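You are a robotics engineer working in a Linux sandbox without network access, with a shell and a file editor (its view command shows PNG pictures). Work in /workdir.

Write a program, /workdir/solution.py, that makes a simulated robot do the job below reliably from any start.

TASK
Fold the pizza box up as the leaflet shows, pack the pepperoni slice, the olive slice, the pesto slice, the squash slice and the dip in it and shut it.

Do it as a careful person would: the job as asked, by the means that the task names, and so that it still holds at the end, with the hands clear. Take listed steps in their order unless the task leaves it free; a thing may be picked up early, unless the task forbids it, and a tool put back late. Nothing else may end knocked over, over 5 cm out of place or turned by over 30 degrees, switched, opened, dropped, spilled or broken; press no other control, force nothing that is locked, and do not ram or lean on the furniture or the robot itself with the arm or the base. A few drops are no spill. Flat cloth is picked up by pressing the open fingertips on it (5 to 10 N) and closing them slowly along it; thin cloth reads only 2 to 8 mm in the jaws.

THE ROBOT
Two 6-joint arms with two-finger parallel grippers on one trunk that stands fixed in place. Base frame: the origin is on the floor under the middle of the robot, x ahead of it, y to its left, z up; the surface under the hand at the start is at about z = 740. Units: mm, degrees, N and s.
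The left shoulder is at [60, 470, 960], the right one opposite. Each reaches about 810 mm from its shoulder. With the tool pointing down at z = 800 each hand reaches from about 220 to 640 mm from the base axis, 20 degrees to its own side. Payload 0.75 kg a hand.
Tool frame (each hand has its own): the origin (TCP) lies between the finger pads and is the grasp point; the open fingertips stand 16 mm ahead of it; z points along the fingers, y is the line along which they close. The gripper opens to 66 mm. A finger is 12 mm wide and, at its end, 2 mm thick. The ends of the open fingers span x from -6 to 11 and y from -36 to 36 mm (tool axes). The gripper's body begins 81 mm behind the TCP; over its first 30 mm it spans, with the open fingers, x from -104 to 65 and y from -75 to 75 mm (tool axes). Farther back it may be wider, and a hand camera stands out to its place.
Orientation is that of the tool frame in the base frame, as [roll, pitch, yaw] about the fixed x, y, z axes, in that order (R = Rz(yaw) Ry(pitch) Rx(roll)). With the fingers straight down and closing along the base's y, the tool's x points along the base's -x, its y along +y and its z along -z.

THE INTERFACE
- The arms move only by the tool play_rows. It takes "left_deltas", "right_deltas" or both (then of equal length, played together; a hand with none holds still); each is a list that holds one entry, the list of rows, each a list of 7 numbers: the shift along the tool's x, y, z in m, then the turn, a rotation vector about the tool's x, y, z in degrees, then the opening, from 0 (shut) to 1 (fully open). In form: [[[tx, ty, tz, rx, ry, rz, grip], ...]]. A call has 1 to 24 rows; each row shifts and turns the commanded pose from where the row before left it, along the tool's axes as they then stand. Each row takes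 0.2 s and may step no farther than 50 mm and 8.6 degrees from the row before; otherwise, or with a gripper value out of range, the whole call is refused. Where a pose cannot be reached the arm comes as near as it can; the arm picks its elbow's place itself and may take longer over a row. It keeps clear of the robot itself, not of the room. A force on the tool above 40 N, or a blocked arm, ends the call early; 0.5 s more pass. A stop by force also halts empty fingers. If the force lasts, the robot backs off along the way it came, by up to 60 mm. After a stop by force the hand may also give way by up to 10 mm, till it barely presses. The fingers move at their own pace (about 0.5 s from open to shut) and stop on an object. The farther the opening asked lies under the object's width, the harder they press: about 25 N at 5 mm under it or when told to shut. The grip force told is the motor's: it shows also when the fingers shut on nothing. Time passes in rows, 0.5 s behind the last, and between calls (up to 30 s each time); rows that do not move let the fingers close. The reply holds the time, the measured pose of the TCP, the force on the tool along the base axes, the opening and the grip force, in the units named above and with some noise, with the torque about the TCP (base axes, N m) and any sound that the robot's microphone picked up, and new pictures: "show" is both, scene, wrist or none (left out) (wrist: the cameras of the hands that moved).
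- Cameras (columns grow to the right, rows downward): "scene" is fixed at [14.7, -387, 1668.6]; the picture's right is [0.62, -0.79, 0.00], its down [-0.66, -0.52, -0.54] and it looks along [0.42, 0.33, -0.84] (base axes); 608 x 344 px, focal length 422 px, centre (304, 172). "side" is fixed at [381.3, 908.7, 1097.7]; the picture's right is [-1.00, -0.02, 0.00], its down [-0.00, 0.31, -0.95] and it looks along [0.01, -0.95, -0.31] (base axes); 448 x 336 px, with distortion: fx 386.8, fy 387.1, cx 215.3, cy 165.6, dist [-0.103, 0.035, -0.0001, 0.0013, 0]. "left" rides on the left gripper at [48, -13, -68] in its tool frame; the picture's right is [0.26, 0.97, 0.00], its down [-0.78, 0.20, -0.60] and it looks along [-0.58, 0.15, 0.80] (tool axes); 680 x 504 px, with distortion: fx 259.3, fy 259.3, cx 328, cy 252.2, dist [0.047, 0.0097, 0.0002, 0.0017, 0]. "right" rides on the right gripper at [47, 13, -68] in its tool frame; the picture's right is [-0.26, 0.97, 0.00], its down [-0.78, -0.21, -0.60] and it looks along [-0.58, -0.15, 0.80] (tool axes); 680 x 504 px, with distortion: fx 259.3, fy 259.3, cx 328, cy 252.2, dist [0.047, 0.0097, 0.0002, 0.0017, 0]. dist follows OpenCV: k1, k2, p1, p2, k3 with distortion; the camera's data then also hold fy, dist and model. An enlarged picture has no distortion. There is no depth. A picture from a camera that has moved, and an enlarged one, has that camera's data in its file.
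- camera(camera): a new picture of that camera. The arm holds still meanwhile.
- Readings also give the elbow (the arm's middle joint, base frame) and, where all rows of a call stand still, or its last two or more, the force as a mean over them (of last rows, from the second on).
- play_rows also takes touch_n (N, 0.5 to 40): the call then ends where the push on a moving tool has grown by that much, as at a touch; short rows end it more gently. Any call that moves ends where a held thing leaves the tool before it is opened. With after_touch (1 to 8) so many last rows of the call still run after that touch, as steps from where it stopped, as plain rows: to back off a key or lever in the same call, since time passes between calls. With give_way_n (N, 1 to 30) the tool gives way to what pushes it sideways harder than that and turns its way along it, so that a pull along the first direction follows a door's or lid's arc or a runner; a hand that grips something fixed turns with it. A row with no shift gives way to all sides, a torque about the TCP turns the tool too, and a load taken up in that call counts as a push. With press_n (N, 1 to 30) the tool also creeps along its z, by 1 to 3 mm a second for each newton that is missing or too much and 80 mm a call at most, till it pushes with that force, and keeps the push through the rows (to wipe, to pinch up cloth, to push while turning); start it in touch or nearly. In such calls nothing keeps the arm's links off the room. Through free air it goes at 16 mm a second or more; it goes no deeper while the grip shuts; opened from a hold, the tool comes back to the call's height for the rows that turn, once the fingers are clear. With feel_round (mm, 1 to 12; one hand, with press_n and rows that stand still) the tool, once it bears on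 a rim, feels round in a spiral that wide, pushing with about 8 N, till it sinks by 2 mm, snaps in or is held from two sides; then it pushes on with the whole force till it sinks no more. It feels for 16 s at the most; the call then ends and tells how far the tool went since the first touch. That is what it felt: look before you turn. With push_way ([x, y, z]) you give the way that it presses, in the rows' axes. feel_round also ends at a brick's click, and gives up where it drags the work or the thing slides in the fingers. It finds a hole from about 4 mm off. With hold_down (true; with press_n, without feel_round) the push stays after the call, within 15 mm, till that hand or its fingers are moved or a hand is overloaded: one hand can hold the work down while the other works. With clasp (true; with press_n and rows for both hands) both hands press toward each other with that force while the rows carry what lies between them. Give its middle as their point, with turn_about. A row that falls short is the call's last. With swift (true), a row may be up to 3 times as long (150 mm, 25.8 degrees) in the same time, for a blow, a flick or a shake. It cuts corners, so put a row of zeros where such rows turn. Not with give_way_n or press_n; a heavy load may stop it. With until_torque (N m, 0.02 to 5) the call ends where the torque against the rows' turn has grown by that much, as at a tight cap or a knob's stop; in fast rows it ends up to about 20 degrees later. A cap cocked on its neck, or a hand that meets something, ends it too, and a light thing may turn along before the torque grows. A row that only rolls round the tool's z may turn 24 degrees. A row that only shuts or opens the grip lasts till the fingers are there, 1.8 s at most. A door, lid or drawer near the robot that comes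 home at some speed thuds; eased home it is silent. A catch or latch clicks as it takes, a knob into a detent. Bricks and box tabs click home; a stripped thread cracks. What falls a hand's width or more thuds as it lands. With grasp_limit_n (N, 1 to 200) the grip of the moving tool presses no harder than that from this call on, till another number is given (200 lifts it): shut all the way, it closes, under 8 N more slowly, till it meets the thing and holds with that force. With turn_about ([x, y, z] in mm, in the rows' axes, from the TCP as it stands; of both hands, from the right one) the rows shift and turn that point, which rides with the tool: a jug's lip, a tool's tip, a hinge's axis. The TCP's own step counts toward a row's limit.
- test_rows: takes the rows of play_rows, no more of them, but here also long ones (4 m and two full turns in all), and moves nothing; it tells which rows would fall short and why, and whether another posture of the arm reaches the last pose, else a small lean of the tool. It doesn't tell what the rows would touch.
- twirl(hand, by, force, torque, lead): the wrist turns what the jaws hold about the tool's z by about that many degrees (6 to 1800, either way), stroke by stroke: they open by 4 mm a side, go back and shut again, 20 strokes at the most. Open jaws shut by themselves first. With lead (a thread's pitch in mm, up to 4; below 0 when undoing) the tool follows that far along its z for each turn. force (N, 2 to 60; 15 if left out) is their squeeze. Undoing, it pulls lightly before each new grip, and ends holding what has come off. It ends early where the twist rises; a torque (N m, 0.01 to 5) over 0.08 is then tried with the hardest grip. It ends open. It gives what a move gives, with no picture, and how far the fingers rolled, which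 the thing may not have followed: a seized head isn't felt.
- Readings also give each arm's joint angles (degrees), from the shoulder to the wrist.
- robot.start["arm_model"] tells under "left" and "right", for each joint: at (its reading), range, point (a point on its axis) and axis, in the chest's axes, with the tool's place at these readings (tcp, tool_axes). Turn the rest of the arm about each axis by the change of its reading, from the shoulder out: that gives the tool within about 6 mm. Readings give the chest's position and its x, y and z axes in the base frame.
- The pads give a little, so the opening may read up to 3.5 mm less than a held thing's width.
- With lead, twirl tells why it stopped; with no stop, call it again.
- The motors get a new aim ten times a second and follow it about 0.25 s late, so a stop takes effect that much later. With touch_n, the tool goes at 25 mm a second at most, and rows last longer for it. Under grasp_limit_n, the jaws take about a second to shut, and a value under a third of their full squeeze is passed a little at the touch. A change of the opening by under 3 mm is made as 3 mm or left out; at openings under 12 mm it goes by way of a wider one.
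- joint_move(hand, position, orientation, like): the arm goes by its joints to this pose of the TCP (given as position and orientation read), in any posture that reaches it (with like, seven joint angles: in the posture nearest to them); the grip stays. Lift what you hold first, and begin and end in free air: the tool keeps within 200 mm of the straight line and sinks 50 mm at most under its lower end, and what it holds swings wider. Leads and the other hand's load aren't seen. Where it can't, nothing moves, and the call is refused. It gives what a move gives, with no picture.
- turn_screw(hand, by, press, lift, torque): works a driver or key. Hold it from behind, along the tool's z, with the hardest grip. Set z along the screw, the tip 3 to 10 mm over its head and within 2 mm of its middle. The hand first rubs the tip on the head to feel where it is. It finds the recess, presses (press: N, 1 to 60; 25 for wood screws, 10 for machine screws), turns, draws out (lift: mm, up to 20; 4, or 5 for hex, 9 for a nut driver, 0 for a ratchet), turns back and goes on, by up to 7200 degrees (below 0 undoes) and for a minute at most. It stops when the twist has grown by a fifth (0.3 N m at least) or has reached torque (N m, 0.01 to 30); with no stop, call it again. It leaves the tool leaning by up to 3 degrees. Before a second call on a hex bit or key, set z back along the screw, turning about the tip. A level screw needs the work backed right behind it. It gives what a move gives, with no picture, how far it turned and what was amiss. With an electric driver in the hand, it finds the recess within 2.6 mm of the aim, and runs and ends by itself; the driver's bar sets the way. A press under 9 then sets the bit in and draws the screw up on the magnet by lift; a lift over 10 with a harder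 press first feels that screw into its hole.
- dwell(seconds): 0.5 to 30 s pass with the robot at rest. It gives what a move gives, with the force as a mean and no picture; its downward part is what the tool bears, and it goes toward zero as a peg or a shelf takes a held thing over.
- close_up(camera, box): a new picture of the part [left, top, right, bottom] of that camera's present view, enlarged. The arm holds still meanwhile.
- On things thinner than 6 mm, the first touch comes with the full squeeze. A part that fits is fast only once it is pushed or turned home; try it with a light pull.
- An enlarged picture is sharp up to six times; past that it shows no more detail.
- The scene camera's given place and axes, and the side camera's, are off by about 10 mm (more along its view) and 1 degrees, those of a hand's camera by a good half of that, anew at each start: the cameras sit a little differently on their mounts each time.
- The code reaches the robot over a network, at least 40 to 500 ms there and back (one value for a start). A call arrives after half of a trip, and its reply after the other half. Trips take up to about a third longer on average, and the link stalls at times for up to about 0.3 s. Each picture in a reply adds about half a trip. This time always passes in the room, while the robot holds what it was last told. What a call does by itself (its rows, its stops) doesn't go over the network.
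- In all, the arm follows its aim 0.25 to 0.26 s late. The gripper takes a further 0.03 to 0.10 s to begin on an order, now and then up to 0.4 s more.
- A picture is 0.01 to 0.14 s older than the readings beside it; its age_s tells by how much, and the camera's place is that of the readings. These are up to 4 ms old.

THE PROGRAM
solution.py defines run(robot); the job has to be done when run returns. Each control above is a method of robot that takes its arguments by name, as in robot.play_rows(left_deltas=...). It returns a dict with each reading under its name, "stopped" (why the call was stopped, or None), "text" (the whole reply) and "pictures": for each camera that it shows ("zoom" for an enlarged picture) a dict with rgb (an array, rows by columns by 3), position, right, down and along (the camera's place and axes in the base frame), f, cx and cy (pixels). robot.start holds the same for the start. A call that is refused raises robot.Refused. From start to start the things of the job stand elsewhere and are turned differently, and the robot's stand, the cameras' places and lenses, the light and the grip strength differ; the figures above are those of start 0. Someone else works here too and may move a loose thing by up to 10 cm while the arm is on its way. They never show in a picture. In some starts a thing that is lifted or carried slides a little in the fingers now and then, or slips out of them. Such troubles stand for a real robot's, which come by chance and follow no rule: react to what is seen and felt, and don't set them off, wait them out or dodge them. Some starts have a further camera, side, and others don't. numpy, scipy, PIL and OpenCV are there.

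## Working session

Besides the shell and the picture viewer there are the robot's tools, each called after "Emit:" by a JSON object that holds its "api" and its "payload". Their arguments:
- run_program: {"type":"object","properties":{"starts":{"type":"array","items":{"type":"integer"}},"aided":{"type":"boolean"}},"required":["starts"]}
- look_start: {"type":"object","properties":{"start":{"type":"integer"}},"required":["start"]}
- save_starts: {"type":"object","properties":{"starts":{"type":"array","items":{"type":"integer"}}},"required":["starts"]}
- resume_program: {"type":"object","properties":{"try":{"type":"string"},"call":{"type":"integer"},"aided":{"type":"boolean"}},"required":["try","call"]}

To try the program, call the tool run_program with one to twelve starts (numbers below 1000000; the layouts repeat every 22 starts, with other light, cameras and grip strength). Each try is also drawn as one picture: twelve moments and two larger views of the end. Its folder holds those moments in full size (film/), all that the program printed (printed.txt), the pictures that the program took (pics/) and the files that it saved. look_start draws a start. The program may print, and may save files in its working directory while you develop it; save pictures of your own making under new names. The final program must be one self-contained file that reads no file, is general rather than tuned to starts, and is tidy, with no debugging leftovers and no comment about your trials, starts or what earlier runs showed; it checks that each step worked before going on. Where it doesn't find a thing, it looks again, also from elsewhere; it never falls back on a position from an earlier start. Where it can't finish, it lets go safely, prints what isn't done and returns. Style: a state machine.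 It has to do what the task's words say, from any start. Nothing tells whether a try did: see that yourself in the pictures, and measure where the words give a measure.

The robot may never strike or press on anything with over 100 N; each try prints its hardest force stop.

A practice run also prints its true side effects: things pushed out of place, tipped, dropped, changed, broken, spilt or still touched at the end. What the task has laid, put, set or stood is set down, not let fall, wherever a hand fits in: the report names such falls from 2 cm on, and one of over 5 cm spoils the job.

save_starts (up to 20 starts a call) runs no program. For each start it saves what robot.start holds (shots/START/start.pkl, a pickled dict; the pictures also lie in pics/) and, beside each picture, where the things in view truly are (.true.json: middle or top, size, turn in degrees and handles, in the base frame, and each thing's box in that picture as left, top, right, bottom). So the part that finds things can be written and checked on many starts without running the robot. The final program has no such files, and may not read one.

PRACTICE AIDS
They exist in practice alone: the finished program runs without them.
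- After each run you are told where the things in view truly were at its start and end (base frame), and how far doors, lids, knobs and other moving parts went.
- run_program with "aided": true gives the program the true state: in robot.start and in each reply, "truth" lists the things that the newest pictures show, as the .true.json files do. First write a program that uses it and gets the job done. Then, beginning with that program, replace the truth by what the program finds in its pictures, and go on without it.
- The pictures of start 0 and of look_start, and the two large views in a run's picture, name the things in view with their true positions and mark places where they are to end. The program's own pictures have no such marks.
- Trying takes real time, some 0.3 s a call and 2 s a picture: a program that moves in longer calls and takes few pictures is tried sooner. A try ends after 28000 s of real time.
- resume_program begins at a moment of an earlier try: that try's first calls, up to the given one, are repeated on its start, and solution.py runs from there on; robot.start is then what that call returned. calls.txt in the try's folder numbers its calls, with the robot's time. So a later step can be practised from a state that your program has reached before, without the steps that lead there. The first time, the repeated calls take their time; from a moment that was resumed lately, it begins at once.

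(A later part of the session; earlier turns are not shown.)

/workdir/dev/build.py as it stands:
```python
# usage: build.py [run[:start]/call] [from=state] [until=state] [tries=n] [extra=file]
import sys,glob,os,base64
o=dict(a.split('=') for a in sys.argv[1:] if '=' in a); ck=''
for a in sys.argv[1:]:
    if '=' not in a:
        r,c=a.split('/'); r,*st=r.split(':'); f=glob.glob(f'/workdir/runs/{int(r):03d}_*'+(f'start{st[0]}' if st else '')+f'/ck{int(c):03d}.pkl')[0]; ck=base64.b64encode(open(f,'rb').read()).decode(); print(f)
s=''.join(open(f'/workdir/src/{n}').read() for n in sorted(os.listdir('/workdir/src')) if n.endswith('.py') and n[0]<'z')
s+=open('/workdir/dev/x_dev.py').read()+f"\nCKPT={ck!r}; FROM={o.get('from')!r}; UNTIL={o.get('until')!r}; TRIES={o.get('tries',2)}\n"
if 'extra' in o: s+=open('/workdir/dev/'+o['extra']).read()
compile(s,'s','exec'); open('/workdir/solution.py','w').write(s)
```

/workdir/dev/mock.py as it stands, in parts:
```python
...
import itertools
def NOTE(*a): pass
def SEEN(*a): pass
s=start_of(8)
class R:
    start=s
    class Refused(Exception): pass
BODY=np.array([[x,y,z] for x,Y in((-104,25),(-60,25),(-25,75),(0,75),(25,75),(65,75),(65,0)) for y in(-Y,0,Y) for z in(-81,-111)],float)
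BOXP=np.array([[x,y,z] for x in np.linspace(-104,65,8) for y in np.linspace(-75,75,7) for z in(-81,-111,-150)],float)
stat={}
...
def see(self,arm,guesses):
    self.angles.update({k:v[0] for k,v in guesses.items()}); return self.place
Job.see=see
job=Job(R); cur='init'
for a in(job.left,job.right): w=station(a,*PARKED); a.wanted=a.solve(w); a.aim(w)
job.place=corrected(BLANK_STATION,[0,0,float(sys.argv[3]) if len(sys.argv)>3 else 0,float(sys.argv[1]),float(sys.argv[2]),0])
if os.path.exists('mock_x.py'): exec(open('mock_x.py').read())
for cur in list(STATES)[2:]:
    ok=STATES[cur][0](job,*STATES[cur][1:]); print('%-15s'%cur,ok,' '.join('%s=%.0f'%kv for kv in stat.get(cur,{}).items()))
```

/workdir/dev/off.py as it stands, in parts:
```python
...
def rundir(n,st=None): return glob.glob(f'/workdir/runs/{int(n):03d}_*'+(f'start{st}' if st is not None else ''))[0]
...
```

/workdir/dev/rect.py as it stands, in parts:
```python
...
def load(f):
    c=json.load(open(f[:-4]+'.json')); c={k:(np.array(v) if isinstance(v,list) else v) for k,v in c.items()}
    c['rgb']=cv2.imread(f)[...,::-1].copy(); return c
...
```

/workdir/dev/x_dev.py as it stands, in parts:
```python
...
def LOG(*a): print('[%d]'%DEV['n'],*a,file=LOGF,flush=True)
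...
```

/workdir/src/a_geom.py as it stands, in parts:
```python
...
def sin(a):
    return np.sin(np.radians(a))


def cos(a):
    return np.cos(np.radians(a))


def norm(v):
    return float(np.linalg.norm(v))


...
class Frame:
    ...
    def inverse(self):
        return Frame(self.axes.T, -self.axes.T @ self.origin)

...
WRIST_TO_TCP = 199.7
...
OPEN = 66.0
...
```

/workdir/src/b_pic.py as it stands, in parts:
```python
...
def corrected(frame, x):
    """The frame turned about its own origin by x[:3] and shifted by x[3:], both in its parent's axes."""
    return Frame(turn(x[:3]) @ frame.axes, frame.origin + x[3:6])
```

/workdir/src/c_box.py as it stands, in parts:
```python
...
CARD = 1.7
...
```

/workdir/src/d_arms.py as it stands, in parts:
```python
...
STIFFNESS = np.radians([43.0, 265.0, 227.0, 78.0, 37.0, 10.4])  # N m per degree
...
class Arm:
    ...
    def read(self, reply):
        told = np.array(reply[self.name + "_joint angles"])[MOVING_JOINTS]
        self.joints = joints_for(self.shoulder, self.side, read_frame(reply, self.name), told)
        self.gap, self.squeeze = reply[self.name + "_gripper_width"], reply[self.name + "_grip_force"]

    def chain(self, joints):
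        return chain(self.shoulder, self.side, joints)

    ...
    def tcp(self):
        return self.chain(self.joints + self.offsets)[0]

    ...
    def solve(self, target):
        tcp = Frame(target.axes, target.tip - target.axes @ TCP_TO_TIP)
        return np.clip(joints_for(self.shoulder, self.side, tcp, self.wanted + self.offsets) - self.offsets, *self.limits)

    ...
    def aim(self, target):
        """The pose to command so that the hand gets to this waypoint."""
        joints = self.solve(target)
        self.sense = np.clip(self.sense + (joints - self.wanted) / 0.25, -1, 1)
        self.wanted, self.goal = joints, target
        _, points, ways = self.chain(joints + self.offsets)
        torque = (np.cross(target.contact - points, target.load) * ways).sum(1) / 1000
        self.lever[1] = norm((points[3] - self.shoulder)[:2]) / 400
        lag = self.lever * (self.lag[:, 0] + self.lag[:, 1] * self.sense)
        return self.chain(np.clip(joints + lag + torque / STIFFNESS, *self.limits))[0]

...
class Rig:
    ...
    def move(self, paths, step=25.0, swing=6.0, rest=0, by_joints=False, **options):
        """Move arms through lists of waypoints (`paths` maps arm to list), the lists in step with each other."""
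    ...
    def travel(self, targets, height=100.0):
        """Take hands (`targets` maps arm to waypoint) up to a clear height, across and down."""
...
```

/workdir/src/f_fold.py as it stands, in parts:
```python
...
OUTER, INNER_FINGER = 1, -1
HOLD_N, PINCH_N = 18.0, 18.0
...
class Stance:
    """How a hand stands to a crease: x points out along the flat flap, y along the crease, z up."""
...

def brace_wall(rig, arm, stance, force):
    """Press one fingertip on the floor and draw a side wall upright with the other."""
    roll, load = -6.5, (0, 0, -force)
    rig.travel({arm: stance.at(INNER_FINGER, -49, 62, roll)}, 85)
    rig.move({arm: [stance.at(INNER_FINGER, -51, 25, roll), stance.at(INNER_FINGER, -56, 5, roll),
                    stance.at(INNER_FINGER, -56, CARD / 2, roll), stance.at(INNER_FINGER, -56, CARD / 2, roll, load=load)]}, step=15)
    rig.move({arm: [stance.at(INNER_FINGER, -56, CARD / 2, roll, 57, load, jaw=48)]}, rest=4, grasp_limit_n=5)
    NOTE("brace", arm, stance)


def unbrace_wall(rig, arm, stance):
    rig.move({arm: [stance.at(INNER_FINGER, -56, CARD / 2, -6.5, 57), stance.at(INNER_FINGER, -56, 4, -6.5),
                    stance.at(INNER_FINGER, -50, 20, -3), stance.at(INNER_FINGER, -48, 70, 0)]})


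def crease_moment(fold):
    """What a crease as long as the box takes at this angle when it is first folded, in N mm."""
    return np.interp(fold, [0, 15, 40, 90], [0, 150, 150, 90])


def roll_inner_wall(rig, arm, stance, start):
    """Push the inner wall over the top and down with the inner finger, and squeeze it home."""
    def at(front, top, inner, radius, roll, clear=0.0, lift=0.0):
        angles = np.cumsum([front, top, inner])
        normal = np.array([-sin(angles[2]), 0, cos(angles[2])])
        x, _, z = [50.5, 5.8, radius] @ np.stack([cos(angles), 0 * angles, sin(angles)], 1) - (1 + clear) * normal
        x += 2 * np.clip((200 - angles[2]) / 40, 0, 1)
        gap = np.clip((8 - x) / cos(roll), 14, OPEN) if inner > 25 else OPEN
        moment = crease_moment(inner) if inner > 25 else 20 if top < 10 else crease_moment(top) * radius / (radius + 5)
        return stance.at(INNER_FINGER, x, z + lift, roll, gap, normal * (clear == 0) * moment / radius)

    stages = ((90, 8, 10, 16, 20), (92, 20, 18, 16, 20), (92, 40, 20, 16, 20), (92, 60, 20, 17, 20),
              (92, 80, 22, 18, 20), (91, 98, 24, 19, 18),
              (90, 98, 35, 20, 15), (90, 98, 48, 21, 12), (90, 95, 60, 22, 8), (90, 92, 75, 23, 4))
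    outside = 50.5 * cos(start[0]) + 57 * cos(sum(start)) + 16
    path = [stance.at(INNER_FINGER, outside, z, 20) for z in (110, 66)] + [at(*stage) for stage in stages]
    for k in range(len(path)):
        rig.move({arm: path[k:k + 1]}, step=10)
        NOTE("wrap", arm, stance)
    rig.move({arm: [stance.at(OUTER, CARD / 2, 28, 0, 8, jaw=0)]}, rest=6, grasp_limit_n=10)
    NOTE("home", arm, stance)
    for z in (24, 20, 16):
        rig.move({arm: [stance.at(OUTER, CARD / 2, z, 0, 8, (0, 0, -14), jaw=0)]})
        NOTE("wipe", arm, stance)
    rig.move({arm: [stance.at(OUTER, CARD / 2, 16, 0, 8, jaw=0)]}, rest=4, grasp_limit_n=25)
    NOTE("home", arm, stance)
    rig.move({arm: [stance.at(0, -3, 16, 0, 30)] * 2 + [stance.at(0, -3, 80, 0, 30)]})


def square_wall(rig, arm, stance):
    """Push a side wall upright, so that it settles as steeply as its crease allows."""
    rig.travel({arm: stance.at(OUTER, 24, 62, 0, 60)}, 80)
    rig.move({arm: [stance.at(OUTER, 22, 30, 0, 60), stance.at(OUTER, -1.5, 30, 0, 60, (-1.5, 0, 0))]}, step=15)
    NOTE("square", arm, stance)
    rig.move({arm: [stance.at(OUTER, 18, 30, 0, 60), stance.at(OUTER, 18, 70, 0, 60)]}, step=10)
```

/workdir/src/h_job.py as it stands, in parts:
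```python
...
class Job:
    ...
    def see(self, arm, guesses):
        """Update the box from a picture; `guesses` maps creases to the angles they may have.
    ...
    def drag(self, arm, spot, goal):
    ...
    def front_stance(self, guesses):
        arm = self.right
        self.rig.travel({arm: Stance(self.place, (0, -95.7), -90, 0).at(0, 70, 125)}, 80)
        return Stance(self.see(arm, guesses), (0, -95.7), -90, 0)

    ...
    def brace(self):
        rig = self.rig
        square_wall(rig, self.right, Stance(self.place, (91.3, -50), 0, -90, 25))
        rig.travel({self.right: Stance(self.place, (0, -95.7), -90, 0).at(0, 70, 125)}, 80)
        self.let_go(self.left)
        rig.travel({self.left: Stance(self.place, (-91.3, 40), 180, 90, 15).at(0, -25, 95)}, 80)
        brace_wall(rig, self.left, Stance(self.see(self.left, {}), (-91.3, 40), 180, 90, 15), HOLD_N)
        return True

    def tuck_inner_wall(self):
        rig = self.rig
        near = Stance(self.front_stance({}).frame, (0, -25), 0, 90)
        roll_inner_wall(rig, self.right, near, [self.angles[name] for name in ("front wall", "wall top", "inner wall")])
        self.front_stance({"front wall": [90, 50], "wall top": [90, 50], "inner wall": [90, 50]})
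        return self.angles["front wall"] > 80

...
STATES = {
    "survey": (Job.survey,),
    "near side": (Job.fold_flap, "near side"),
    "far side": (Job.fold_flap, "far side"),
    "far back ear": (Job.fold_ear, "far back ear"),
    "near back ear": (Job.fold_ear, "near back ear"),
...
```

View /tmp/m.png

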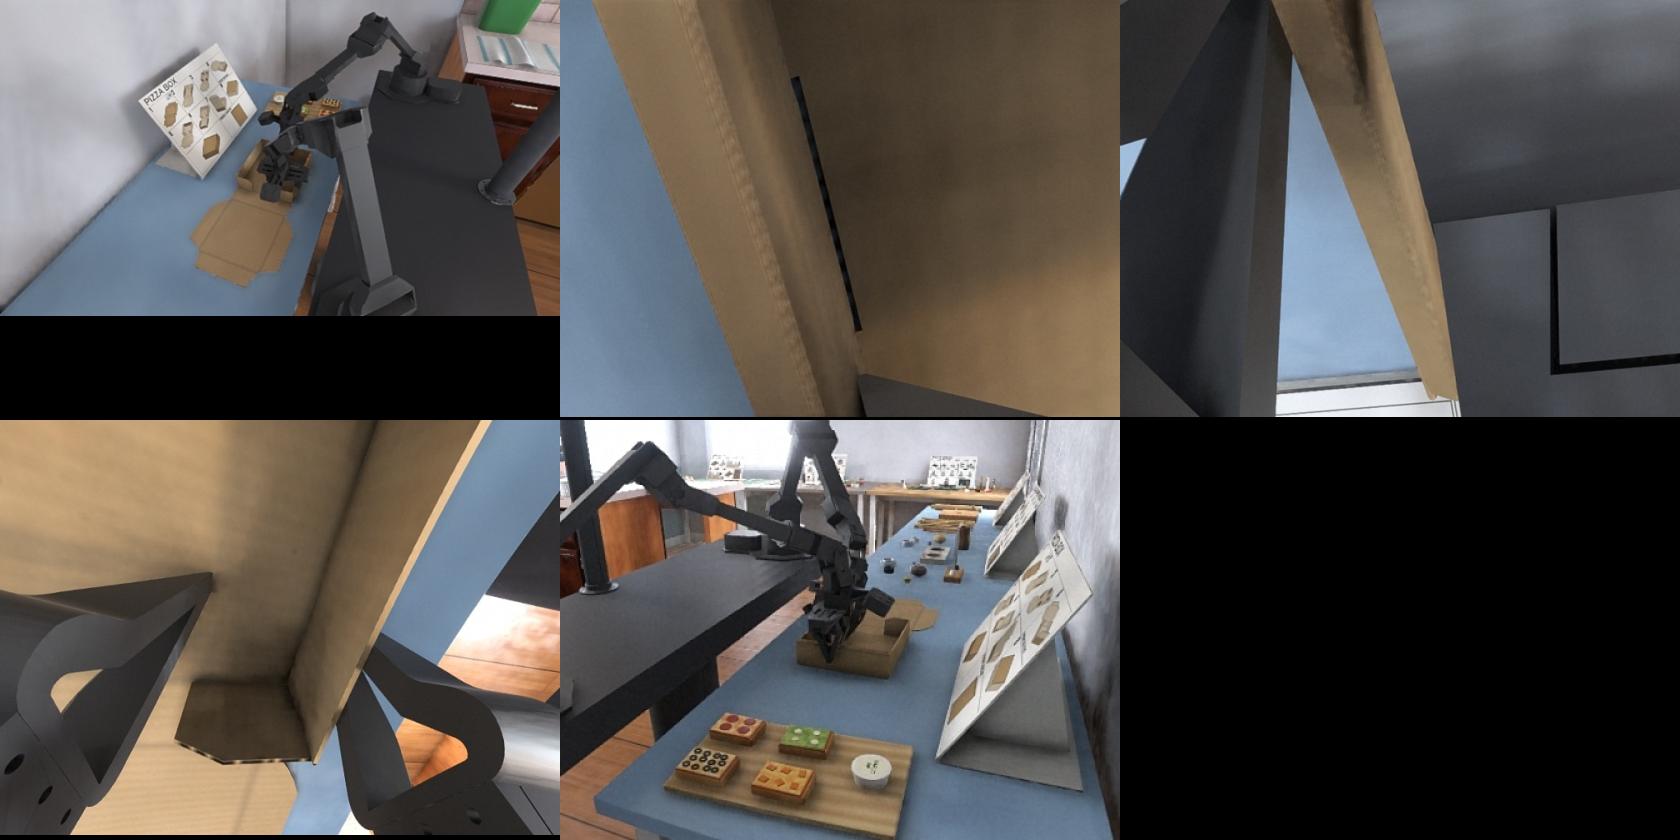

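```bash
cd /workdir
python3 - <<'E'
s=open('src/f_fold.py').read()
a=s.index("def roll_inner_wall"); b=s.index("def square_wall")
s=s[:a]+'''def roll_inner_wall(rig, arm, box, start):
    """Roll the inner wall over with one fingertip while the other holds the far side wall upright."""
    def at(y, z, pitch, roll, holding=False, load=(0, 0)):
        stance = Stance(box, (91.3, -95.7), 0, -90, pitch)
        gap = 44.0 / cos(roll) if holding else OPEN
        return stance.at(INNER_FINGER, -43.3, z - stance.corner, roll, gap, (-2.5 * holding, *load), y, gap - 4 * holding)

    def rolling(front, top, inner, pitch, roll, push=0.0):
        angles = np.cumsum([front, top, inner])
        corner = np.sign(180 + pitch - angles[2])
        radius, normal = 24 + 5 * corner, np.array([sin(angles[2]), cos(angles[2])])
        point = [50.5, 5.8, radius] @ np.stack([-cos(angles), sin(angles)], 1) - CARD / 2 * normal
        force = push or crease_moment(max(top, 3) if inner < 25 else inner) / (radius + 5 * (inner < 25))
        return at(*(point - 5 * corner * np.array([cos(pitch), sin(pitch)])), pitch, roll, top > 40, force * normal)

    outside = 50.5 * cos(start[0]) + 57 * cos(sum(start)) + 20
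    stages = ((90, 8, 10, 15, 22), (91, 20, 18, 15, 22), (91, 38, 20, 15, 22), (91, 48, 20, 12, 22), (91, 65, 22, 8, 22),
              (91, 82, 24, 2, 20), (90, 92, 35, -5, 18), (90, 94, 50, -12, 16), (90, 94, 65, -18, 14), (90, 92, 80, -23, 12),
              (90, 91, 89, -24, 12), (90, 91, 89, -24, 12, 6), (90, 91, 89, -24, 12, 9))
    path = [at(-outside, z, 15, 22) for z in (115, 80)] + [rolling(*stage) for stage in stages]
    for k in range(len(path)):
        rig.move({arm: path[k:k + 1]}, step=10, grasp_limit_n=5)
        NOTE("wrap", arm, Stance(box, (91.3, -95.7), 0, -90))
    rig.move({arm: [at(20, 30, -20, 12), at(20, 80, 0, 12)]}, step=15)


'''
open('src/f_fold.py','w').write(s)
s=open('src/h_job.py').read()
s=s.replace('''        square_wall(rig, self.right, Stance(self.place, (91.3, -50), 0, -90, 25))
        rig.travel({self.right: Stance(self.place, (0, -95.7), -90, 0).at(0, 70, 125)}, 80)
''','').replace("(-91.3, 40), 180, 90, 15)","(-91.3, 52), 180, 90, 12)")
s=s.replace('''        near = Stance(self.front_stance({}).frame, (0, -25), 0, 90)
        roll_inner_wall(rig, self.right, near, [''','''        rig.travel({self.right: Stance(self.place, (91.3, -95.7), 0, -90, 15).at(0, -15, 125, y=-40)}, 80)
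        roll_inner_wall(rig, self.right, self.see(self.right, {}), [''')
open('src/h_job.py','w').write(s)
s=open('dev/mock.py').read()
s=s.replace("    class Refused(Exception): pass\n","    class Refused(Exception): pass\n    dwell=staticmethod(lambda **k:None)\n").replace("Job.see=see\n","Job.see=see\nRig.take=lambda s,r:r\ndef drag(self,arm,spot,goal):\n    self.place=corrected(goal,[0,0,float(sys.argv[3]) if len(sys.argv)>3 else 0,float(sys.argv[1]),float(sys.argv[2]),0]); return True\nJob.drag=drag\n").replace("list(STATES)[2:]","list(STATES)[1:]")
s=s.replace("    self.angles.update({k:v[0] for k,v in guesses.items()}); return self.place","    self.angles.update({k:v[0]+5*(0<v[0]<7) for k,v in guesses.items()}); return self.place")
s=s.replace("def NOTE(*a): pass","def NOTE(*a): pass\ndef LOG(*a): pass")
open('dev/mock.py','w').write(s)
E
cd dev; ls mock_x.py; python3 mock.py 0 0; python3 build.py 24/281 tries=1 from=brace
```

```text
near side       False miss=0 reachl=431 q6=120 q5=22 xmin=198 xmax=513 zmin=35 hands=26 rows=157 reachr=534
far side        False miss=0 reachl=583 q6=121 q5=34 xmin=245 xmax=626 zmin=35 hands=39 rows=144 reachr=504
far back ear    True miss=0 reachl=527 q6=122 q5=36 xmin=315 xmax=598 zmin=35 hands=81 rows=115 reachr=519
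near back ear   True miss=0 reachl=467 q6=124 q5=11 xmin=228 xmax=543 zmin=77 hands=60 rows=77
swap            True miss=0 reachr=516 q6=120 q5=36 xmin=327 xmax=477 zmin=35 hands=99 rows=10
far front ear   True miss=0 reachr=583 q6=123 q5=35 xmin=261 xmax=577 zmin=55 hands=63 rows=95 reachl=449
near front ear  True miss=0 reachr=545 q6=148 q5=24 xmin=228 xmax=543 zmin=77 hands=43 rows=77
front wall      True miss=0 reachr=571 q6=139 q5=33 xmin=258 xmax=509 zmin=33 hands=14 rows=107
brace           True miss=0 reachl=446 q6=130 q5=35 xmin=261 xmax=477 zmin=58 hands=103 rows=31
inner wall      True miss=118 reachr=606 q6=136 q5=69 xmin=334 xmax=604 zmin=120 hands=75 rows=73
/workdir/runs/024_start8/ck281.pklls: cannot access 'mock_x.py': No such file or directory
```

```bash
cd /workdir; python3 - <<'E'
s=open('src/f_fold.py').read()
s=s.replace("holds the far side wall upright","holds the near side wall upright")
s=s.replace("""        stance = Stance(box, (91.3, -95.7), 0, -90, pitch)
""","""        stance = Stance(box, (-91.3, -95.7), 180, -90, pitch)
""").replace("(-2.5 * holding, *load), y, gap - 4 * holding)","(-2.5 * holding, -load[0], load[1]), -y, gap - 4 * holding)")
s=s.replace("def at(y, z, pitch, roll, holding","def at(y, z, pitch, roll=22, holding").replace("def rolling(front, top, inner, pitch, roll, push=0.0)","def rolling(front, top, inner, pitch, push=0.0, roll=22)")
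a=s.index("    stages = ((90, 8, 10, 15, 22)"); b=s.index("    path = [at(-outside")
s=s[:a]+'''    stages = ((90, 8, 10, 15), (91, 20, 18, 15), (91, 38, 20, 15), (91, 48, 20, 12), (91, 65, 22, 8),
              (91, 82, 24, 2), (90, 92, 35, -4), (90, 94, 50, -10), (90, 94, 65, -15), (90, 92, 80, -19),
              (90, 91, 89, -21), (90, 91, 89, -21, 6), (90, 91, 89, -21, 9))
'''+s[b:]
s=s.replace('NOTE("wrap", arm, Stance(box, (91.3, -95.7), 0, -90))','NOTE("wrap", arm, Stance(box, (-91.3, -95.7), 180, -90))').replace("[at(20, 30, -20, 12), at(20, 80, 0, 12)]","[at(18, 35, -15), at(18, 90, 0)]")
open('src/f_fold.py','w').write(s)
s=open('src/h_job.py').read()
s=s.replace("(-91.3, 52), 180, 90, 12)","(91.3, 52), 0, 90, 12)").replace("Stance(self.place, (91.3, -95.7), 0, -90, 15).at(0, -15, 125, y=-40)","Stance(self.place, (-91.3, -95.7), 180, -90, 15).at(0, -25, 125, y=20)")
open('src/h_job.py','w').write(s)
E
cd dev; python3 mock.py 0 0 | tail -3;  python3 mock.py 7 15 | tail -2; python3 build.py 24/281 tries=1 from=brace
```

```text
front wall      True miss=0 reachr=571 q6=139 q5=33 xmin=258 xmax=509 zmin=33 hands=14 rows=107
brace           True miss=0 reachl=515 q6=123 q5=35 xmin=327 xmax=543 zmin=58 hands=103 rows=33
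inner wall      True miss=0 reachr=566 q6=173 q5=20 xmin=202 xmax=508 zmin=57 hands=4 rows=75
brace           True miss=0 reachl=512 q6=121 q5=35 xmin=334 xmax=550 zmin=58 hands=103 rows=33
inner wall      True miss=0 reachr=582 q6=171 q5=22 xmin=209 xmax=515 zmin=57 hands=4 rows=75
/workdir/runs/024_start8/ck281.pkl
```

```bash
cd /workdir/dev; cat > mock_x.py <<'E'
def NOTE(tag,arm,st=None):
    if cur in os.environ.get('ST','').split(','):
        o=job.left if arm is job.right else job.right
        q=o.tcp.inverse(arm.tcp(BOXP)); d=np.linalg.norm(np.maximum(0,np.maximum([-104,-75,-150]-q,q-[65,75,-81])),axis=1).min()
        print('   ',tag,arm.wanted.round(),'reach %.0f hands %.0f'%(norm(arm.tcp([0,0,-WRIST_TO_TCP])-arm.shoulder),d))
E
ST="inner wall" python3 mock.py 0 0 | tail -17
```

```text
brace           True miss=0 reachl=515 q6=123 q5=35 xmin=327 xmax=543 zmin=58 hands=103 rows=33
    wrap [ 58.  14. 118. -24.  25. 165.] reach 363 hands 181
    wrap [ 58.  19. 119. -31.  20. 172.] reach 357 hands 172
    wrap [ 65.  29. 100. -26.  30. 172.] reach 434 hands 89
    wrap [ 65.  31.  97. -25.  31. 172.] reach 444 hands 77
    wrap [ 66.  33.  95. -26.  31. 173.] reach 451 hands 66
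    wrap [ 66.  36.  90. -25.  36. 171.] reach 467 hands 55
    wrap [ 67.  39.  86. -26.  41. 172.] reach 482 hands 42
    wrap [ 68.  43.  79. -26.  50. 173.] reach 502 hands 30
    wrap [ 68.  47.  73. -26.  58. 173.] reach 520 hands 21
    wrap [ 69.  51.  66. -26.  67. 172.] reach 537 hands 13
    wrap [ 69.  55.  60. -27.  74. 172.] reach 551 hands 8
    wrap [ 70.  58.  56. -27.  80. 171.] reach 561 hands 5
    wrap [ 70.  59.  53. -27.  83. 171.] reach 566 hands 4
    wrap [ 70.  59.  53. -27.  83. 171.] reach 566 hands 4
    wrap [ 70.  59.  53. -27.  83. 171.] reach 566 hands 4
inner wall      True miss=0 reachr=566 q6=173 q5=20 xmin=202 xmax=508 zmin=57 hands=4 rows=75
```

```bash
cd /workdir; python3 - <<'E'
s=open('src/f_fold.py').read()
s=s.replace("stance = Stance(box, (-91.3, -95.7), 180, -90, pitch)","stance = Stance(box, (-91.3, -95.7), 180, 90, -pitch)").replace("Stance(box, (-91.3, -95.7), 180, -90))","Stance(box, (-91.3, -95.7), 180, 90))")
a=s.index("    stages = ((90, 8, 10, 15)"); b=s.index("    path = [at(-outside")
s=s[:a]+'''    stages = ((90, 8, 10, 18), (91, 20, 18, 15), (91, 38, 20, 12), (91, 48, 20, 10), (91, 65, 22, 6),
              (91, 82, 24, 2), (90, 92, 35, -3), (90, 94, 50, -8), (90, 94, 65, -12), (90, 92, 80, -15),
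              (90, 91, 89, -16), (90, 91, 89, -16, 6), (90, 91, 89, -16, 9))
'''+s[b:]
s=s.replace("at(-outside, z, 15, 22)","at(-outside, z, 18)")
a=s.index("def brace_wall"); b=s.index("def crease_moment")
s=s[:a]+s[a:b].replace("-49, 62","-38, 62").replace("-51, 25","-40, 25").replace("-56","-44").replace("57, load, jaw=48","45, load, jaw=36").replace("-6.5, 57","-6.5, 45").replace("-50, 20","-40, 20").replace("-48, 70","-38, 70")+s[b:]
open('src/f_fold.py','w').write(s)
s=open('src/h_job.py').read()
s=s.replace("Stance(self.place, (-91.3, -95.7), 180, -90, 15).at(0, -25, 125, y=20)","Stance(self.place, (-91.3, -95.7), 180, 90, -18).at(0, -15, 125, 15, y=85)")
open('src/h_job.py','w').write(s)
E
cd dev; ST="inner wall" python3 mock.py 0 0 | tail -17 | sed -n '1,3p;8p;14,17p';  python3 build.py 24/281 tries=1 from=brace
```

```text
brace           True miss=0 reachl=515 q6=122 q5=35 xmin=327 xmax=553 zmin=58 hands=103 rows=32
    wrap [ 58.  14. 119. -22.  22. -17.] reach 358 hands 157
    wrap [ 58.  19. 120. -30.  16.  -9.] reach 352 hands 143
    wrap [ 67.  41.  82. -25.  45.  -8.] reach 493 hands 17
    wrap [ 69.  55.  60. -27.  75.  -8.] reach 553 hands 7
    wrap [ 69.  55.  60. -27.  75.  -8.] reach 553 hands 7
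    wrap [ 69.  55.  60. -27.  75.  -8.] reach 553 hands 7
inner wall      True miss=0 reachr=553 q6=47 q5=16 xmin=202 xmax=508 zmin=72 hands=7 rows=67
/workdir/runs/024_start8/ck281.pkl
```

Emit:
{"api": "resume_program", "payload": {"try": "024_start8", "call": 281, "aided": true}}

```text
start 8: the program ran to its end; ended at 662 s after 26 calls; force stops 0; side effects: pizza is still touched; pizza right side is still touched; picture: runs/031_start8/film.png
truly, at the start (base frame, mm): pizza box middle [355.0, 49.0, 741.0], turned 3.0 degrees; pepperoni slice middle [326.0, -290.0, 759.0], turned -89.0 degrees; pizza box inside top [355.0, 50.0, 742.0], turned 3.0 degrees; olive slice middle [332.0, -380.0, 759.0], turned -88.0 degrees; pesto slice middle [434.0, -284.0, 759.0], turned -84.0 degrees; squash slice middle [440.0, -374.0, 759.0], turned -88.0 degrees; dip middle [539.0, -323.0, 760.0], turned -87.0 degrees; pizza box left front ear middle [245.0, -78.0, 741.0], turned to -0.0 degrees (shut 90.0, open 0.0); pizza box front wall middle [361.0, -72.0, 741.0], turned to -0.0 degrees (shut 90.0, open 0.0); pizza box left side middle [239.0, 44.0, 741.0], turned to 0.0 degrees (shut 90.0, open 0.0); pizza box wall top middle [362.0, -100.0, 741.0], turned to -0.0 degrees (shut 90.0, open 0.0); pizza box inner wall middle [363.0, -128.0, 741.0], turned to -0.0 degrees (shut 90.0, open 0.0); pizza box right front ear middle [477.0, -68.0, 741.0], turned to -0.0 degrees (shut 90.0, open 0.0); pizza box right side middle [472.0, 54.0, 741.0], turned to 0.0 degrees (shut 90.0, open 0.0); pizza box left back ear middle [234.0, 164.0, 741.0], turned to 0.0 degrees (shut 90.0, open 0.0); pizza box back wall middle [350.0, 170.0, 741.0], turned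 to -0.0 degrees (shut 90.0, open 0.0)
truly, at the end (base frame, mm): pizza box middle [412.0, 45.0, 741.0], turned 16.0 degrees; pepperoni slice middle [326.0, -290.0, 759.0], turned -89.0 degrees; pizza box inside top [411.0, 46.0, 742.0], turned 16.0 degrees; olive slice middle [332.0, -380.0, 759.0], turned -88.0 degrees; pesto slice middle [434.0, -284.0, 759.0], turned -84.0 degrees; squash slice middle [440.0, -374.0, 759.0], turned -88.0 degrees; dip middle [539.0, -323.0, 760.0], turned -87.0 degrees; pizza box right back ear middle [446.0, 156.0, 766.0], turned to 78.9 degrees (shut 90.0, open 0.0); pizza box right side middle [499.0, 69.0, 767.0], turned to 91.6 degrees (shut 90.0, open 0.0); pizza box inner wall middle [441.0, -58.0, 802.0], turned to 45.3 degrees (shut 90.0, open 0.0); pizza box back wall middle [379.0, 161.0, 741.0], turned to 0.0 degrees (shut 90.0, open 0.0); pizza box wall top middle [446.0, -77.0, 784.0], turned to 44.4 degrees (shut 90.0, open 0.0); pizza box left front ear middle [376.0, -62.0, 768.0], turned to 89.2 degrees (shut 90.0, open 0.0); pizza box front wall middle [442.0, -62.0, 761.0], turned to 51.3 degrees (shut 90.0, open 0.0); pizza box left back ear middle [323.0, 119.0, 768.0], turned to 84.5 degrees (shut 90.0, open 0.0); pizza box right front ear middle [496.0, -28.0, 766.0], turned to 89.5 degrees (shut 90.0, open 0.0)
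truly, parts that move: pizza box left front ear turns from 90 (shut) to 0 (open) degrees: -0 at the start, -0 to 94.9 on the way, 89.2 at the end; pizza box front wall turns from 90 (shut) to 0 (open) degrees: -0 at the start, -0 to 90.6 on the way, 51.3 at the end; pizza box left side turns from 90 (shut) to 0 (open) degrees: 0 at the start, 0 to 91.7 on the way, 86.7 at the end; pizza box wall top turns from 90 (shut) to 0 (open) degrees: -0 at the start, -0 to 78.6 on the way, 44.4 at the end; pizza box inner wall turns from 90 (shut) to 0 (open) degrees: -0 at the start, -0 to 84.2 on the way, 45.3 at the end; pizza box right front ear turns from 90 (shut) to 0 (open) degrees: -0 at the start, -0 to 90 on the way, 89.5 at the end; pizza box right side turns from 90 (shut) to 0 (open) degrees: 0 at the start, 0 to 91.7 on the way, 91.6 at the end; pizza box left back ear turns from 90 (shut) to 0 (open) degrees: 0 at the start, 0 to 84.5 on the way, 84.5 at the end
EXC inner wall Trouble('the box is not where it was')
calls 307 nbe=84 iw=45 fbe=79 wt=44 ns=87 fs=92 fw=51 ffe=90 nfe=89
```

```bash
cd /workdir; cat runs/031_start8/log.txt | sed -E 's/ [nf]be=[0-9-]+//g' | cut -c1-220
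```

```text
[281] STATE brace t=617
[284]  see l 146 146 [401.   68.6] -0.4 fs=77 ns=81 ffe=90 nfe=91 iw=10 wt=5 fw=44 | T ([404.0, 65.0], 0.0, 0) iw=9 wt=6 fs=78 fw=44 ffe=90 nfe=92
[287]   brace o [-1.   4.1  5. ] i [-46.7   3.7   0.3] miss [-2.2  3.9 -0.8] gap 45.9 6.1 F [ 7. -5.  9.] | iw=9 wt=6 fs=92 fw=43 ffe=90 nfe=91
[287] END brace True iw=9 wt=6 ns=80 fs=92 fw=43 ffe=90 nfe=91 ([402.0, 67.0], 0.0, 0)
[287] STATE inner wall t=629
[289]  see r 342 397 [399.2  70.4] -0.4 fs=86 ns=80 ffe=90 nfe=91 iw=8 wt=10 fw=42 | T ([402.0, 67.0], 0.0, 0) iw=9 wt=6 fs=92 fw=43 ffe=90 nfe=91
[290]   wrap o [18.  86.1 90.9] i [-43.4  86.4 115.1] miss [ 0.  -0.4  0.4] gap 66.0 0.0 F [2. 1. 5.] | iw=9 wt=6 fs=92 fw=43 ffe=90 nfe=91
[291]   wrap o [16.5 86.2 56.6] i [-44.7  86.4  81.2] miss [-1.4 -0.4  1.3] gap 66.0 0.1 F [-1.  1.  5.] | iw=9 wt=6 fs=92 fw=43 ffe=90 nfe=91
[292]   wrap o [21.5 -8.2 59.3] i [-39.8  -8.7  83.9] miss [ 3.5 -4.3  1.4] gap 66.0 0.0 F [ -4. -10.   3.] | iw=15 wt=14 ns=80 fs=92 fw=90 nfe=92
[293]   wrap o [ 22.1 -18.4  52.9] i [-39.4 -18.7  77.1] miss [ 4.1 -2.8 -0.3] gap 66.0 0.0 F [ -4. -14.   3.] | iw=22 wt=26 ns=80 fs=92 fw=91 nfe=94
[294]   wrap o [ 22.2 -25.7  43.5] i [-39.2 -25.6  67.6] miss [ 4.2 -1.6 -1.7] gap 66.0 0.0 F [ -4. -14.   5.] | iw=31 wt=37 ns=81 fs=92 fw=91 nfe=95
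[295]   wrap o [  0.6 -27.8  45.1] i [-47.7 -27.8  64.3] miss [-2.3 -0.7 -1. ] gap 52.0 3.1 F [ -7. -10.   4.] | iw=30 wt=45 ns=92 fs=92 fw=90 nfe=92
[296]   wrap o [  0.5 -29.6  38.6] i [-43.1 -29.1  55.8] miss [0.  0.8 1.9] gap 46.9 2.4 F [-10. -13.   9.] | iw=30 wt=60 ns=92 fs=92 fw=90 nfe=92
[297]   wrap o [  0.5 -30.4  33.5] i [-40.8 -30.   49.9] miss [ 1.1 -0.2  4. ] gap 44.5 4.2 F [-10. -11.  13.] | iw=36 wt=67 ns=92 fs=92 fw=90 nfe=92
[298]   wrap o [ -0.6 -21.9  22.7] i [-41.7 -21.7  38.9] miss [0.2 4.7 0.4] gap 44.2 3.9 F [-9. -6. 10.] | iw=55 wt=79 ns=92 fs=92 fw=88 nfe=91
[299]   wrap o [ -7.4 -10.1  15.1] i [-47.9  -9.3  30.9] miss [-6.3 12.9 -2.6] gap 43.4 1.1 F [-8. -8.  6.] | iw=74 wt=78 ns=92 fs=92 fw=88 nfe=90
[300]   wrap o [-12.5  -3.8  13.1] i [-52.7  -2.6  28.8] miss [-11.3  15.1  -1.8] gap 43.2 0.2 F [ -8. -11.   5.] | iw=77 wt=78 ns=92 fs=92 fw=88 nfe=90
[301]   wrap o [-14.6  -0.5  14.1] i [-54.7   0.8  30.1] miss [-13.4  14.3   0.6] gap 43.2 1.0 F [ -8. -11.   5.] | iw=78 wt=78 ns=92 fs=92 fw=88 nfe=90
[302]   wrap o [-15.    0.1  14.4] i [-55.    1.4  30.2] miss [-13.7  12.2   1.1] gap 43.0 0.6 F [ -8. -12.   5.] | iw=78 wt=78 ns=92 fs=92 fw=88 nfe=90
[303]   wrap o [-15.6   1.9  14.6] i [-55.8   3.3  30.5] miss [-14.4  14.    1.4] gap 43.2 0.4 F [-6. -8.  5.] | iw=78 wt=78 ns=92 fs=92 fw=88 nfe=90
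[304]   wrap o [-22.3  11.   14.1] i [-62.   13.2  29.9] miss [-20.9  23.6   0.9] gap 42.8 0.1 F [-7. -7.  4.] | iw=84 wt=77 ns=92 fs=92 fw=88 nfe=90
[307]  see r 0 34 [399.2  70.4] -0.4 fs=86 ns=80 ffe=90 nfe=91 iw=90 wt=90 fw=90 | T ([412.0, 45.0], 16.0, 0) iw=45 wt=44 fs=92 fw=51 ffe=90 nfe=89
[307] [('run', 1145), ('tuck_inner_wall', 1071), ('front_stance', 1041), ('see', 915)] Trouble('the box is not where it was')
[307] lag [[-0.13, -1.05, -0.34, 0.3, -0.05, -0.2], [0.09, 0.72, 0.32, 0.13, 0.2, 0.12]] [[-0.06, -1.0, -0.58, 0.22, -0.03, -0.09], [0.07, 0.66, 0.35, 0.12, 0.09, 0.15]]
```

```bash
cd /workdir; python3 - <<'E'
s=open('src/d_arms.py').read()
old=s[s.index("        joints = self.solve(target)\n        self.sense = np.clip"):s.index("        self.lever[1] =")]
new='''        joints = self.solve(target)
        _, points, ways = self.chain(joints + self.offsets)
        torque, before = ((np.cross(w.contact - points, w.load) * ways).sum(1) / 1000 for w in (target, self.goal))
        moving = np.abs(joints - self.wanted).max() > 0.02
        self.sense = np.clip(self.sense + (joints - self.wanted if moving else (torque - before) / STIFFNESS) / 0.25, -1, 1)
        self.wanted, self.goal = joints, target
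'''
s=s.replace(old,new)
open('src/d_arms.py','w').write(s)
s=open('src/f_fold.py').read()
s=s.replace("radius, normal = 24 + 5 * corner","radius, normal = 9 + 5 * corner")
a=s.index("    stages = ((90, 8, 10, 18)"); b=s.index("    path = [at(-outside")
s=s[:a]+'''    stages = ((90, 8, 10, 18), (91, 20, 18, 15), (91, 38, 20, 15), (91, 48, 20, 15), (91, 65, 20, 20),
              (91, 75, 20, 25), (91, 85, 20, 25), (91, 95, 20, 28), (91, 100, 22, 35))
'''+s[b:]
a=s.index("def brace_wall"); b=s.index("def crease_moment")
s=s[:a]+s[a:b].replace("-38, 62","-47, 62").replace("-40, 25","-49, 25").replace("-44","-54").replace("45, load, jaw=36","55, load, jaw=46").replace("-6.5, 45","-6.5, 55").replace("-40, 20","-49, 20").replace("-38, 70","-47, 70")+s[b:]
open('src/f_fold.py','w').write(s)
s=open('src/h_job.py').read()
s=s.replace("(91.3, 52), 0, 90, 12), HOLD_N)","(91.3, 52), 0, 90, 12), 24)")
open('src/h_job.py','w').write(s)
E
cd dev;  python3 build.py 24/281 tries=1 from=brace
```

```text
/workdir/runs/024_start8/ck281.pkl
```

Emit:
{"api": "resume_program", "payload": {"try": "024_start8", "call": 281, "aided": true}}

```text
start 8: the program ran to its end; ended at 650 s after 19 calls; force stops 0; side effects: pizza is still touched; pizza inner is still touched; pizza right side is still touched; pizza left side is still touched; picture: runs/032_start8/film.png
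truly, at the start (base frame, mm): pizza box middle [355.0, 49.0, 741.0], turned 3.0 degrees; pepperoni slice middle [326.0, -290.0, 759.0], turned -89.0 degrees; pizza box inside top [355.0, 50.0, 742.0], turned 3.0 degrees; olive slice middle [332.0, -380.0, 759.0], turned -88.0 degrees; pesto slice middle [434.0, -284.0, 759.0], turned -84.0 degrees; squash slice middle [440.0, -374.0, 759.0], turned -88.0 degrees; dip middle [539.0, -323.0, 760.0], turned -87.0 degrees; pizza box left front ear middle [245.0, -78.0, 741.0], turned to -0.0 degrees (shut 90.0, open 0.0); pizza box front wall middle [361.0, -72.0, 741.0], turned to -0.0 degrees (shut 90.0, open 0.0); pizza box left side middle [239.0, 44.0, 741.0], turned to 0.0 degrees (shut 90.0, open 0.0); pizza box wall top middle [362.0, -100.0, 741.0], turned to -0.0 degrees (shut 90.0, open 0.0); pizza box inner wall middle [363.0, -128.0, 741.0], turned to -0.0 degrees (shut 90.0, open 0.0); pizza box right front ear middle [477.0, -68.0, 741.0], turned to -0.0 degrees (shut 90.0, open 0.0); pizza box right side middle [472.0, 54.0, 741.0], turned to 0.0 degrees (shut 90.0, open 0.0); pizza box left back ear middle [234.0, 164.0, 741.0], turned to 0.0 degrees (shut 90.0, open 0.0); pizza box back wall middle [350.0, 170.0, 741.0], turned to -0.0 degrees (shut 90.0, open 0.0)
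truly, at the end (base frame, mm): pizza box middle [399.0, 69.0, 741.0], turned -1.0 degrees; pepperoni slice middle [326.0, -290.0, 759.0], turned -89.0 degrees; pizza box inside top [399.0, 70.0, 742.0], turned -1.0 degrees; olive slice middle [332.0, -380.0, 759.0], turned -88.0 degrees; pesto slice middle [434.0, -284.0, 759.0], turned -84.0 degrees; squash slice middle [440.0, -374.0, 759.0], turned -88.0 degrees; dip middle [539.0, -323.0, 760.0], turned -87.0 degrees; pizza box right back ear middle [464.0, 163.0, 766.0], turned to 84.1 degrees (shut 90.0, open 0.0); pizza box right side middle [490.0, 67.0, 767.0], turned to 91.6 degrees (shut 90.0, open 0.0); pizza box wall top middle [398.0, -26.0, 792.0], turned to 81.0 degrees (shut 90.0, open 0.0); pizza box inner wall middle [398.0, -4.0, 777.0], turned to 50.4 degrees (shut 90.0, open 0.0); pizza box front wall middle [398.0, -28.0, 767.0], turned to 87.4 degrees (shut 90.0, open 0.0); pizza box left side middle [309.0, 70.0, 767.0], turned to 91.6 degrees (shut 90.0, open 0.0); pizza box back wall middle [401.0, 189.0, 741.0], turned to 0.0 degrees (shut 90.0, open 0.0); pizza box left back ear middle [338.0, 165.0, 766.0], turned to 84.5 degrees (shut 90.0, open 0.0); pizza box right front ear middle [459.0, -25.0, 766.0], turned to 90.0 degrees (shut 90.0, open 0.0)
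truly, parts that move: pizza box left front ear turns from 90 (shut) to 0 (open) degrees: -0 at the start, -0 to 95.1 on the way, 91.4 at the end; pizza box front wall turns from 90 (shut) to 0 (open) degrees: -0 at the start, -0 to 90.6 on the way, 87.4 at the end; pizza box left side turns from 90 (shut) to 0 (open) degrees: 0 at the start, 0 to 91.7 on the way, 91.6 at the end; pizza box wall top turns from 90 (shut) to 0 (open) degrees: -0 at the start, -0 to 81 on the way, 81 at the end; pizza box inner wall turns from 90 (shut) to 0 (open) degrees: -0 at the start, -0 to 50.4 on the way, 50.4 at the end; pizza box right front ear turns from 90 (shut) to 0 (open) degrees: -0 at the start, -0 to 90 on the way, 90 at the end; pizza box right side turns from 90 (shut) to 0 (open) degrees: 0 at the start, 0 to 91.7 on the way, 91.6 at the end; pizza box left back ear turns from 90 (shut) to 0 (open) degrees: 0 at the start, 0 to 84.5 on the way, 84.5 at the end
EXC inner wall Trouble('a move was cut short: out of reach')
calls 300 nbe=84 iw=50 fbe=84 wt=81 ns=92 fs=92 fw=87 ffe=90 nfe=91
```

```bash
cd /workdir; cat runs/032_start8/log.txt | sed -E 's/ [nf]be=[0-9-]+//g' | cut -c1-220
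```

```text
[281] STATE brace t=617
[284]  see l 146 146 [401.4  68.4] -0.4 fs=77 ns=81 ffe=90 nfe=91 iw=10 wt=5 fw=44 | T ([404.0, 65.0], 0.0, 0) iw=9 wt=6 fs=78 fw=44 ffe=90 nfe=91
[287]   brace o [-1.4  2.2  6. ] i [-53.5   2.5   0.3] miss [-0.7  2.4 -0.8] gap 52.4 7.2 F [11. -9. 13.] | iw=9 wt=6 fs=92 fw=43 ffe=90 nfe=91
[287] END brace True iw=9 wt=6 ns=80 fs=92 fw=43 ffe=90 nfe=91 ([401.0, 66.0], 0.0, 0)
[287] STATE inner wall t=629
[289]  see r 352 394 [397.7  70.1] -0.5 fs=87 ns=80 ffe=90 nfe=91 iw=7 wt=10 fw=42 | T ([401.0, 67.0], 0.0, 0) iw=9 wt=6 fs=92 fw=43 ffe=90 nfe=91
[290]   wrap o [16.7 86.9 91. ] i [-44.6  87.5 115.3] miss [-1.2  0.1  0.5] gap 66.0 0.0 F [1. 1. 6.] | iw=9 wt=6 fs=92 fw=43 ffe=90 nfe=91
[291]   wrap o [16.6 86.8 56.1] i [-44.6  87.   80.9] miss [-1.3 -0.2  0.8] gap 66.0 0.1 F [0. 1. 5.] | iw=9 wt=6 fs=92 fw=43 ffe=90 nfe=91
[292]   wrap o [24.8 -6.1 44.6] i [-36.4  -6.7  69.2] miss [ 6.9 -6.8  1. ] gap 66.0 0.0 F [ -5. -16.   4.] | iw=19 wt=20 ns=80 fs=92 fw=91 nfe=93
[293]   wrap o [ 26.6 -14.1  41.4] i [-34.6 -14.9  66. ] miss [ 8.7 -8.2  0. ] gap 66.0 0.1 F [ -3. -15.   4.] | iw=21 wt=35 ns=80 fs=92 fw=91 nfe=95
[294]   wrap o [ 27.  -17.   36.6] i [-34.4 -18.   60.7] miss [ 9.  -6.2 -0.6] gap 66.0 0.0 F [ -5. -14.   8.] | iw=33 wt=40 ns=82 fs=92 fw=91 nfe=95
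[295]   wrap o [  3.  -19.1  41.6] i [-40.4 -19.7  59.3] miss [ 2.6 -6.2  0.5] gap 46.9 5.3 F [-4. -2.  8.] | iw=27 wt=50 ns=92 fs=92 fw=90 nfe=92
[296]   wrap o [  2.5 -19.4  41.7] i [-40.7 -19.4  59.3] miss [ 2.2 -4.   6.4] gap 46.6 4.1 F [ 0. 11.  5.] | iw=27 wt=52 ns=92 fs=92 fw=90 nfe=92
[297]   wrap o [  2.6 -19.9  41.1] i [-40.5 -19.6  58.8] miss [ 2.3 -3.7  9.7] gap 46.6 4.3 F [-4.  6. 11.] | iw=27 wt=57 ns=92 fs=92 fw=90 nfe=92
[298]   wrap o [  3.3 -18.4  35.3] i [-39.9 -18.3  52.8] miss [ 3.  -2.5  7.2] gap 46.6 4.4 F [-7. -3. 14.] | iw=29 wt=80 ns=92 fs=92 fw=88 nfe=92
[299]   wrap o [  3.  -20.3  32.5] i [-40.  -20.8  50.4] miss [ 2.8 -5.3  8.2] gap 46.6 3.8 F [-7.  6. 14.] | iw=38 wt=81 ns=92 fs=92 fw=88 nfe=91
[300]   TEXT ["right hand out of reach, approached as far as the arm can: row 2 (row 2: the arm can't take that pose from this posture; short by 5.0 mm and 3.0 degrees)"]
[300] [('run', 1145), ('tuck_inner_wall', 1070), ('roll_inner_wall', 871), ('move', 553), ('play', 570)] Trouble('a move was cut short: out of reach')
[300] lag [[-0.06, -0.97, -0.55, 0.26, 0.12, -0.35], [0.09, 0.72, 0.31, 0.13, 0.19, 0.12]] [[0.05, -0.89, -0.53, -0.1, 0.03, 0.24], [0.07, 0.66, 0.36, 0.12, 0.11, 0.14]]
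```

```bash
cd /workdir/dev; cat > /tmp/s.py <<'E'
exec(open('off.py').read())
import pickle
for rn,call in((32,289),(23,263)):
    d=rundir(rn); print(sorted(os.listdir(d+'/pics'))[:8])
E
python3 /tmp/s.py; cat rect.py | head -40; ls ../runs/004_start0/pics | head -40
```

```text
['331_right.json', '331_right.png', '334_left.json', '334_left.png', '339_right.json', '339_right.png']
['220_left.json', '220_left.png', '225_left.json', '225_left.png', '234_left.json', '234_left.png', '242_left.json', '242_left.png']
import sys,json,numpy as np,cv2
exec(open('/workdir/dev/lib0.py').read())
def load(f):
    c=json.load(open(f[:-4]+'.json')); c={k:(np.array(v) if isinstance(v,list) else v) for k,v in c.items()}
    c['rgb']=cv2.imread(f)[...,::-1].copy(); return c
if __name__=='__main__':
    s=3
    U,V=np.meshgrid(np.arange(-170,170,1/s),np.arange(-230,400,1/s),indexing='ij')
    R=Rz(-17.3); P=np.stack([U,V,0*U+0.8],-1)@R.T+[361,43,741]
    out=np.zeros(U.shape+(3,),np.uint8)
    for i in (26,28,27,29):
        c=load(f'/workdir/runs/004_start0/pics/0{i}_zoom.png')
        uv=proj(c,P).astype(np.float32)-0.5
        im=cv2.remap(c['rgb'],uv[...,0],uv[...,1],cv2.INTER_CUBIC)
        m=(uv[...,0]>1)&(uv[...,0]<606)&(uv[...,1]>1)&(uv[...,1]<342)
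        out[m]=im[m]
    cv2.imwrite('/tmp/r.png',out[...,::-1])
000_left.json
000_left.png
000_right.json
000_right.png
000_scene.json
000_scene.png
000_side.json
000_side.png
006_zoom.json
006_zoom.png
007_zoom.json
007_zoom.png
009_zoom.json
009_zoom.png
012_zoom.json
012_zoom.png
013_zoom.json
013_zoom.png
014_zoom.json
014_zoom.png
015_left.json
015_left.png
017_zoom.json
017_zoom.png
018_zoom.json
018_zoom.png
019_left.json
019_left.png
020_left.json
020_left.png
022_left.json
022_left.png
023_left.json
023_left.png
026_zoom.json
026_zoom.png
027_zoom.json
027_zoom.png
028_zoom.json
028_zoom.png
```

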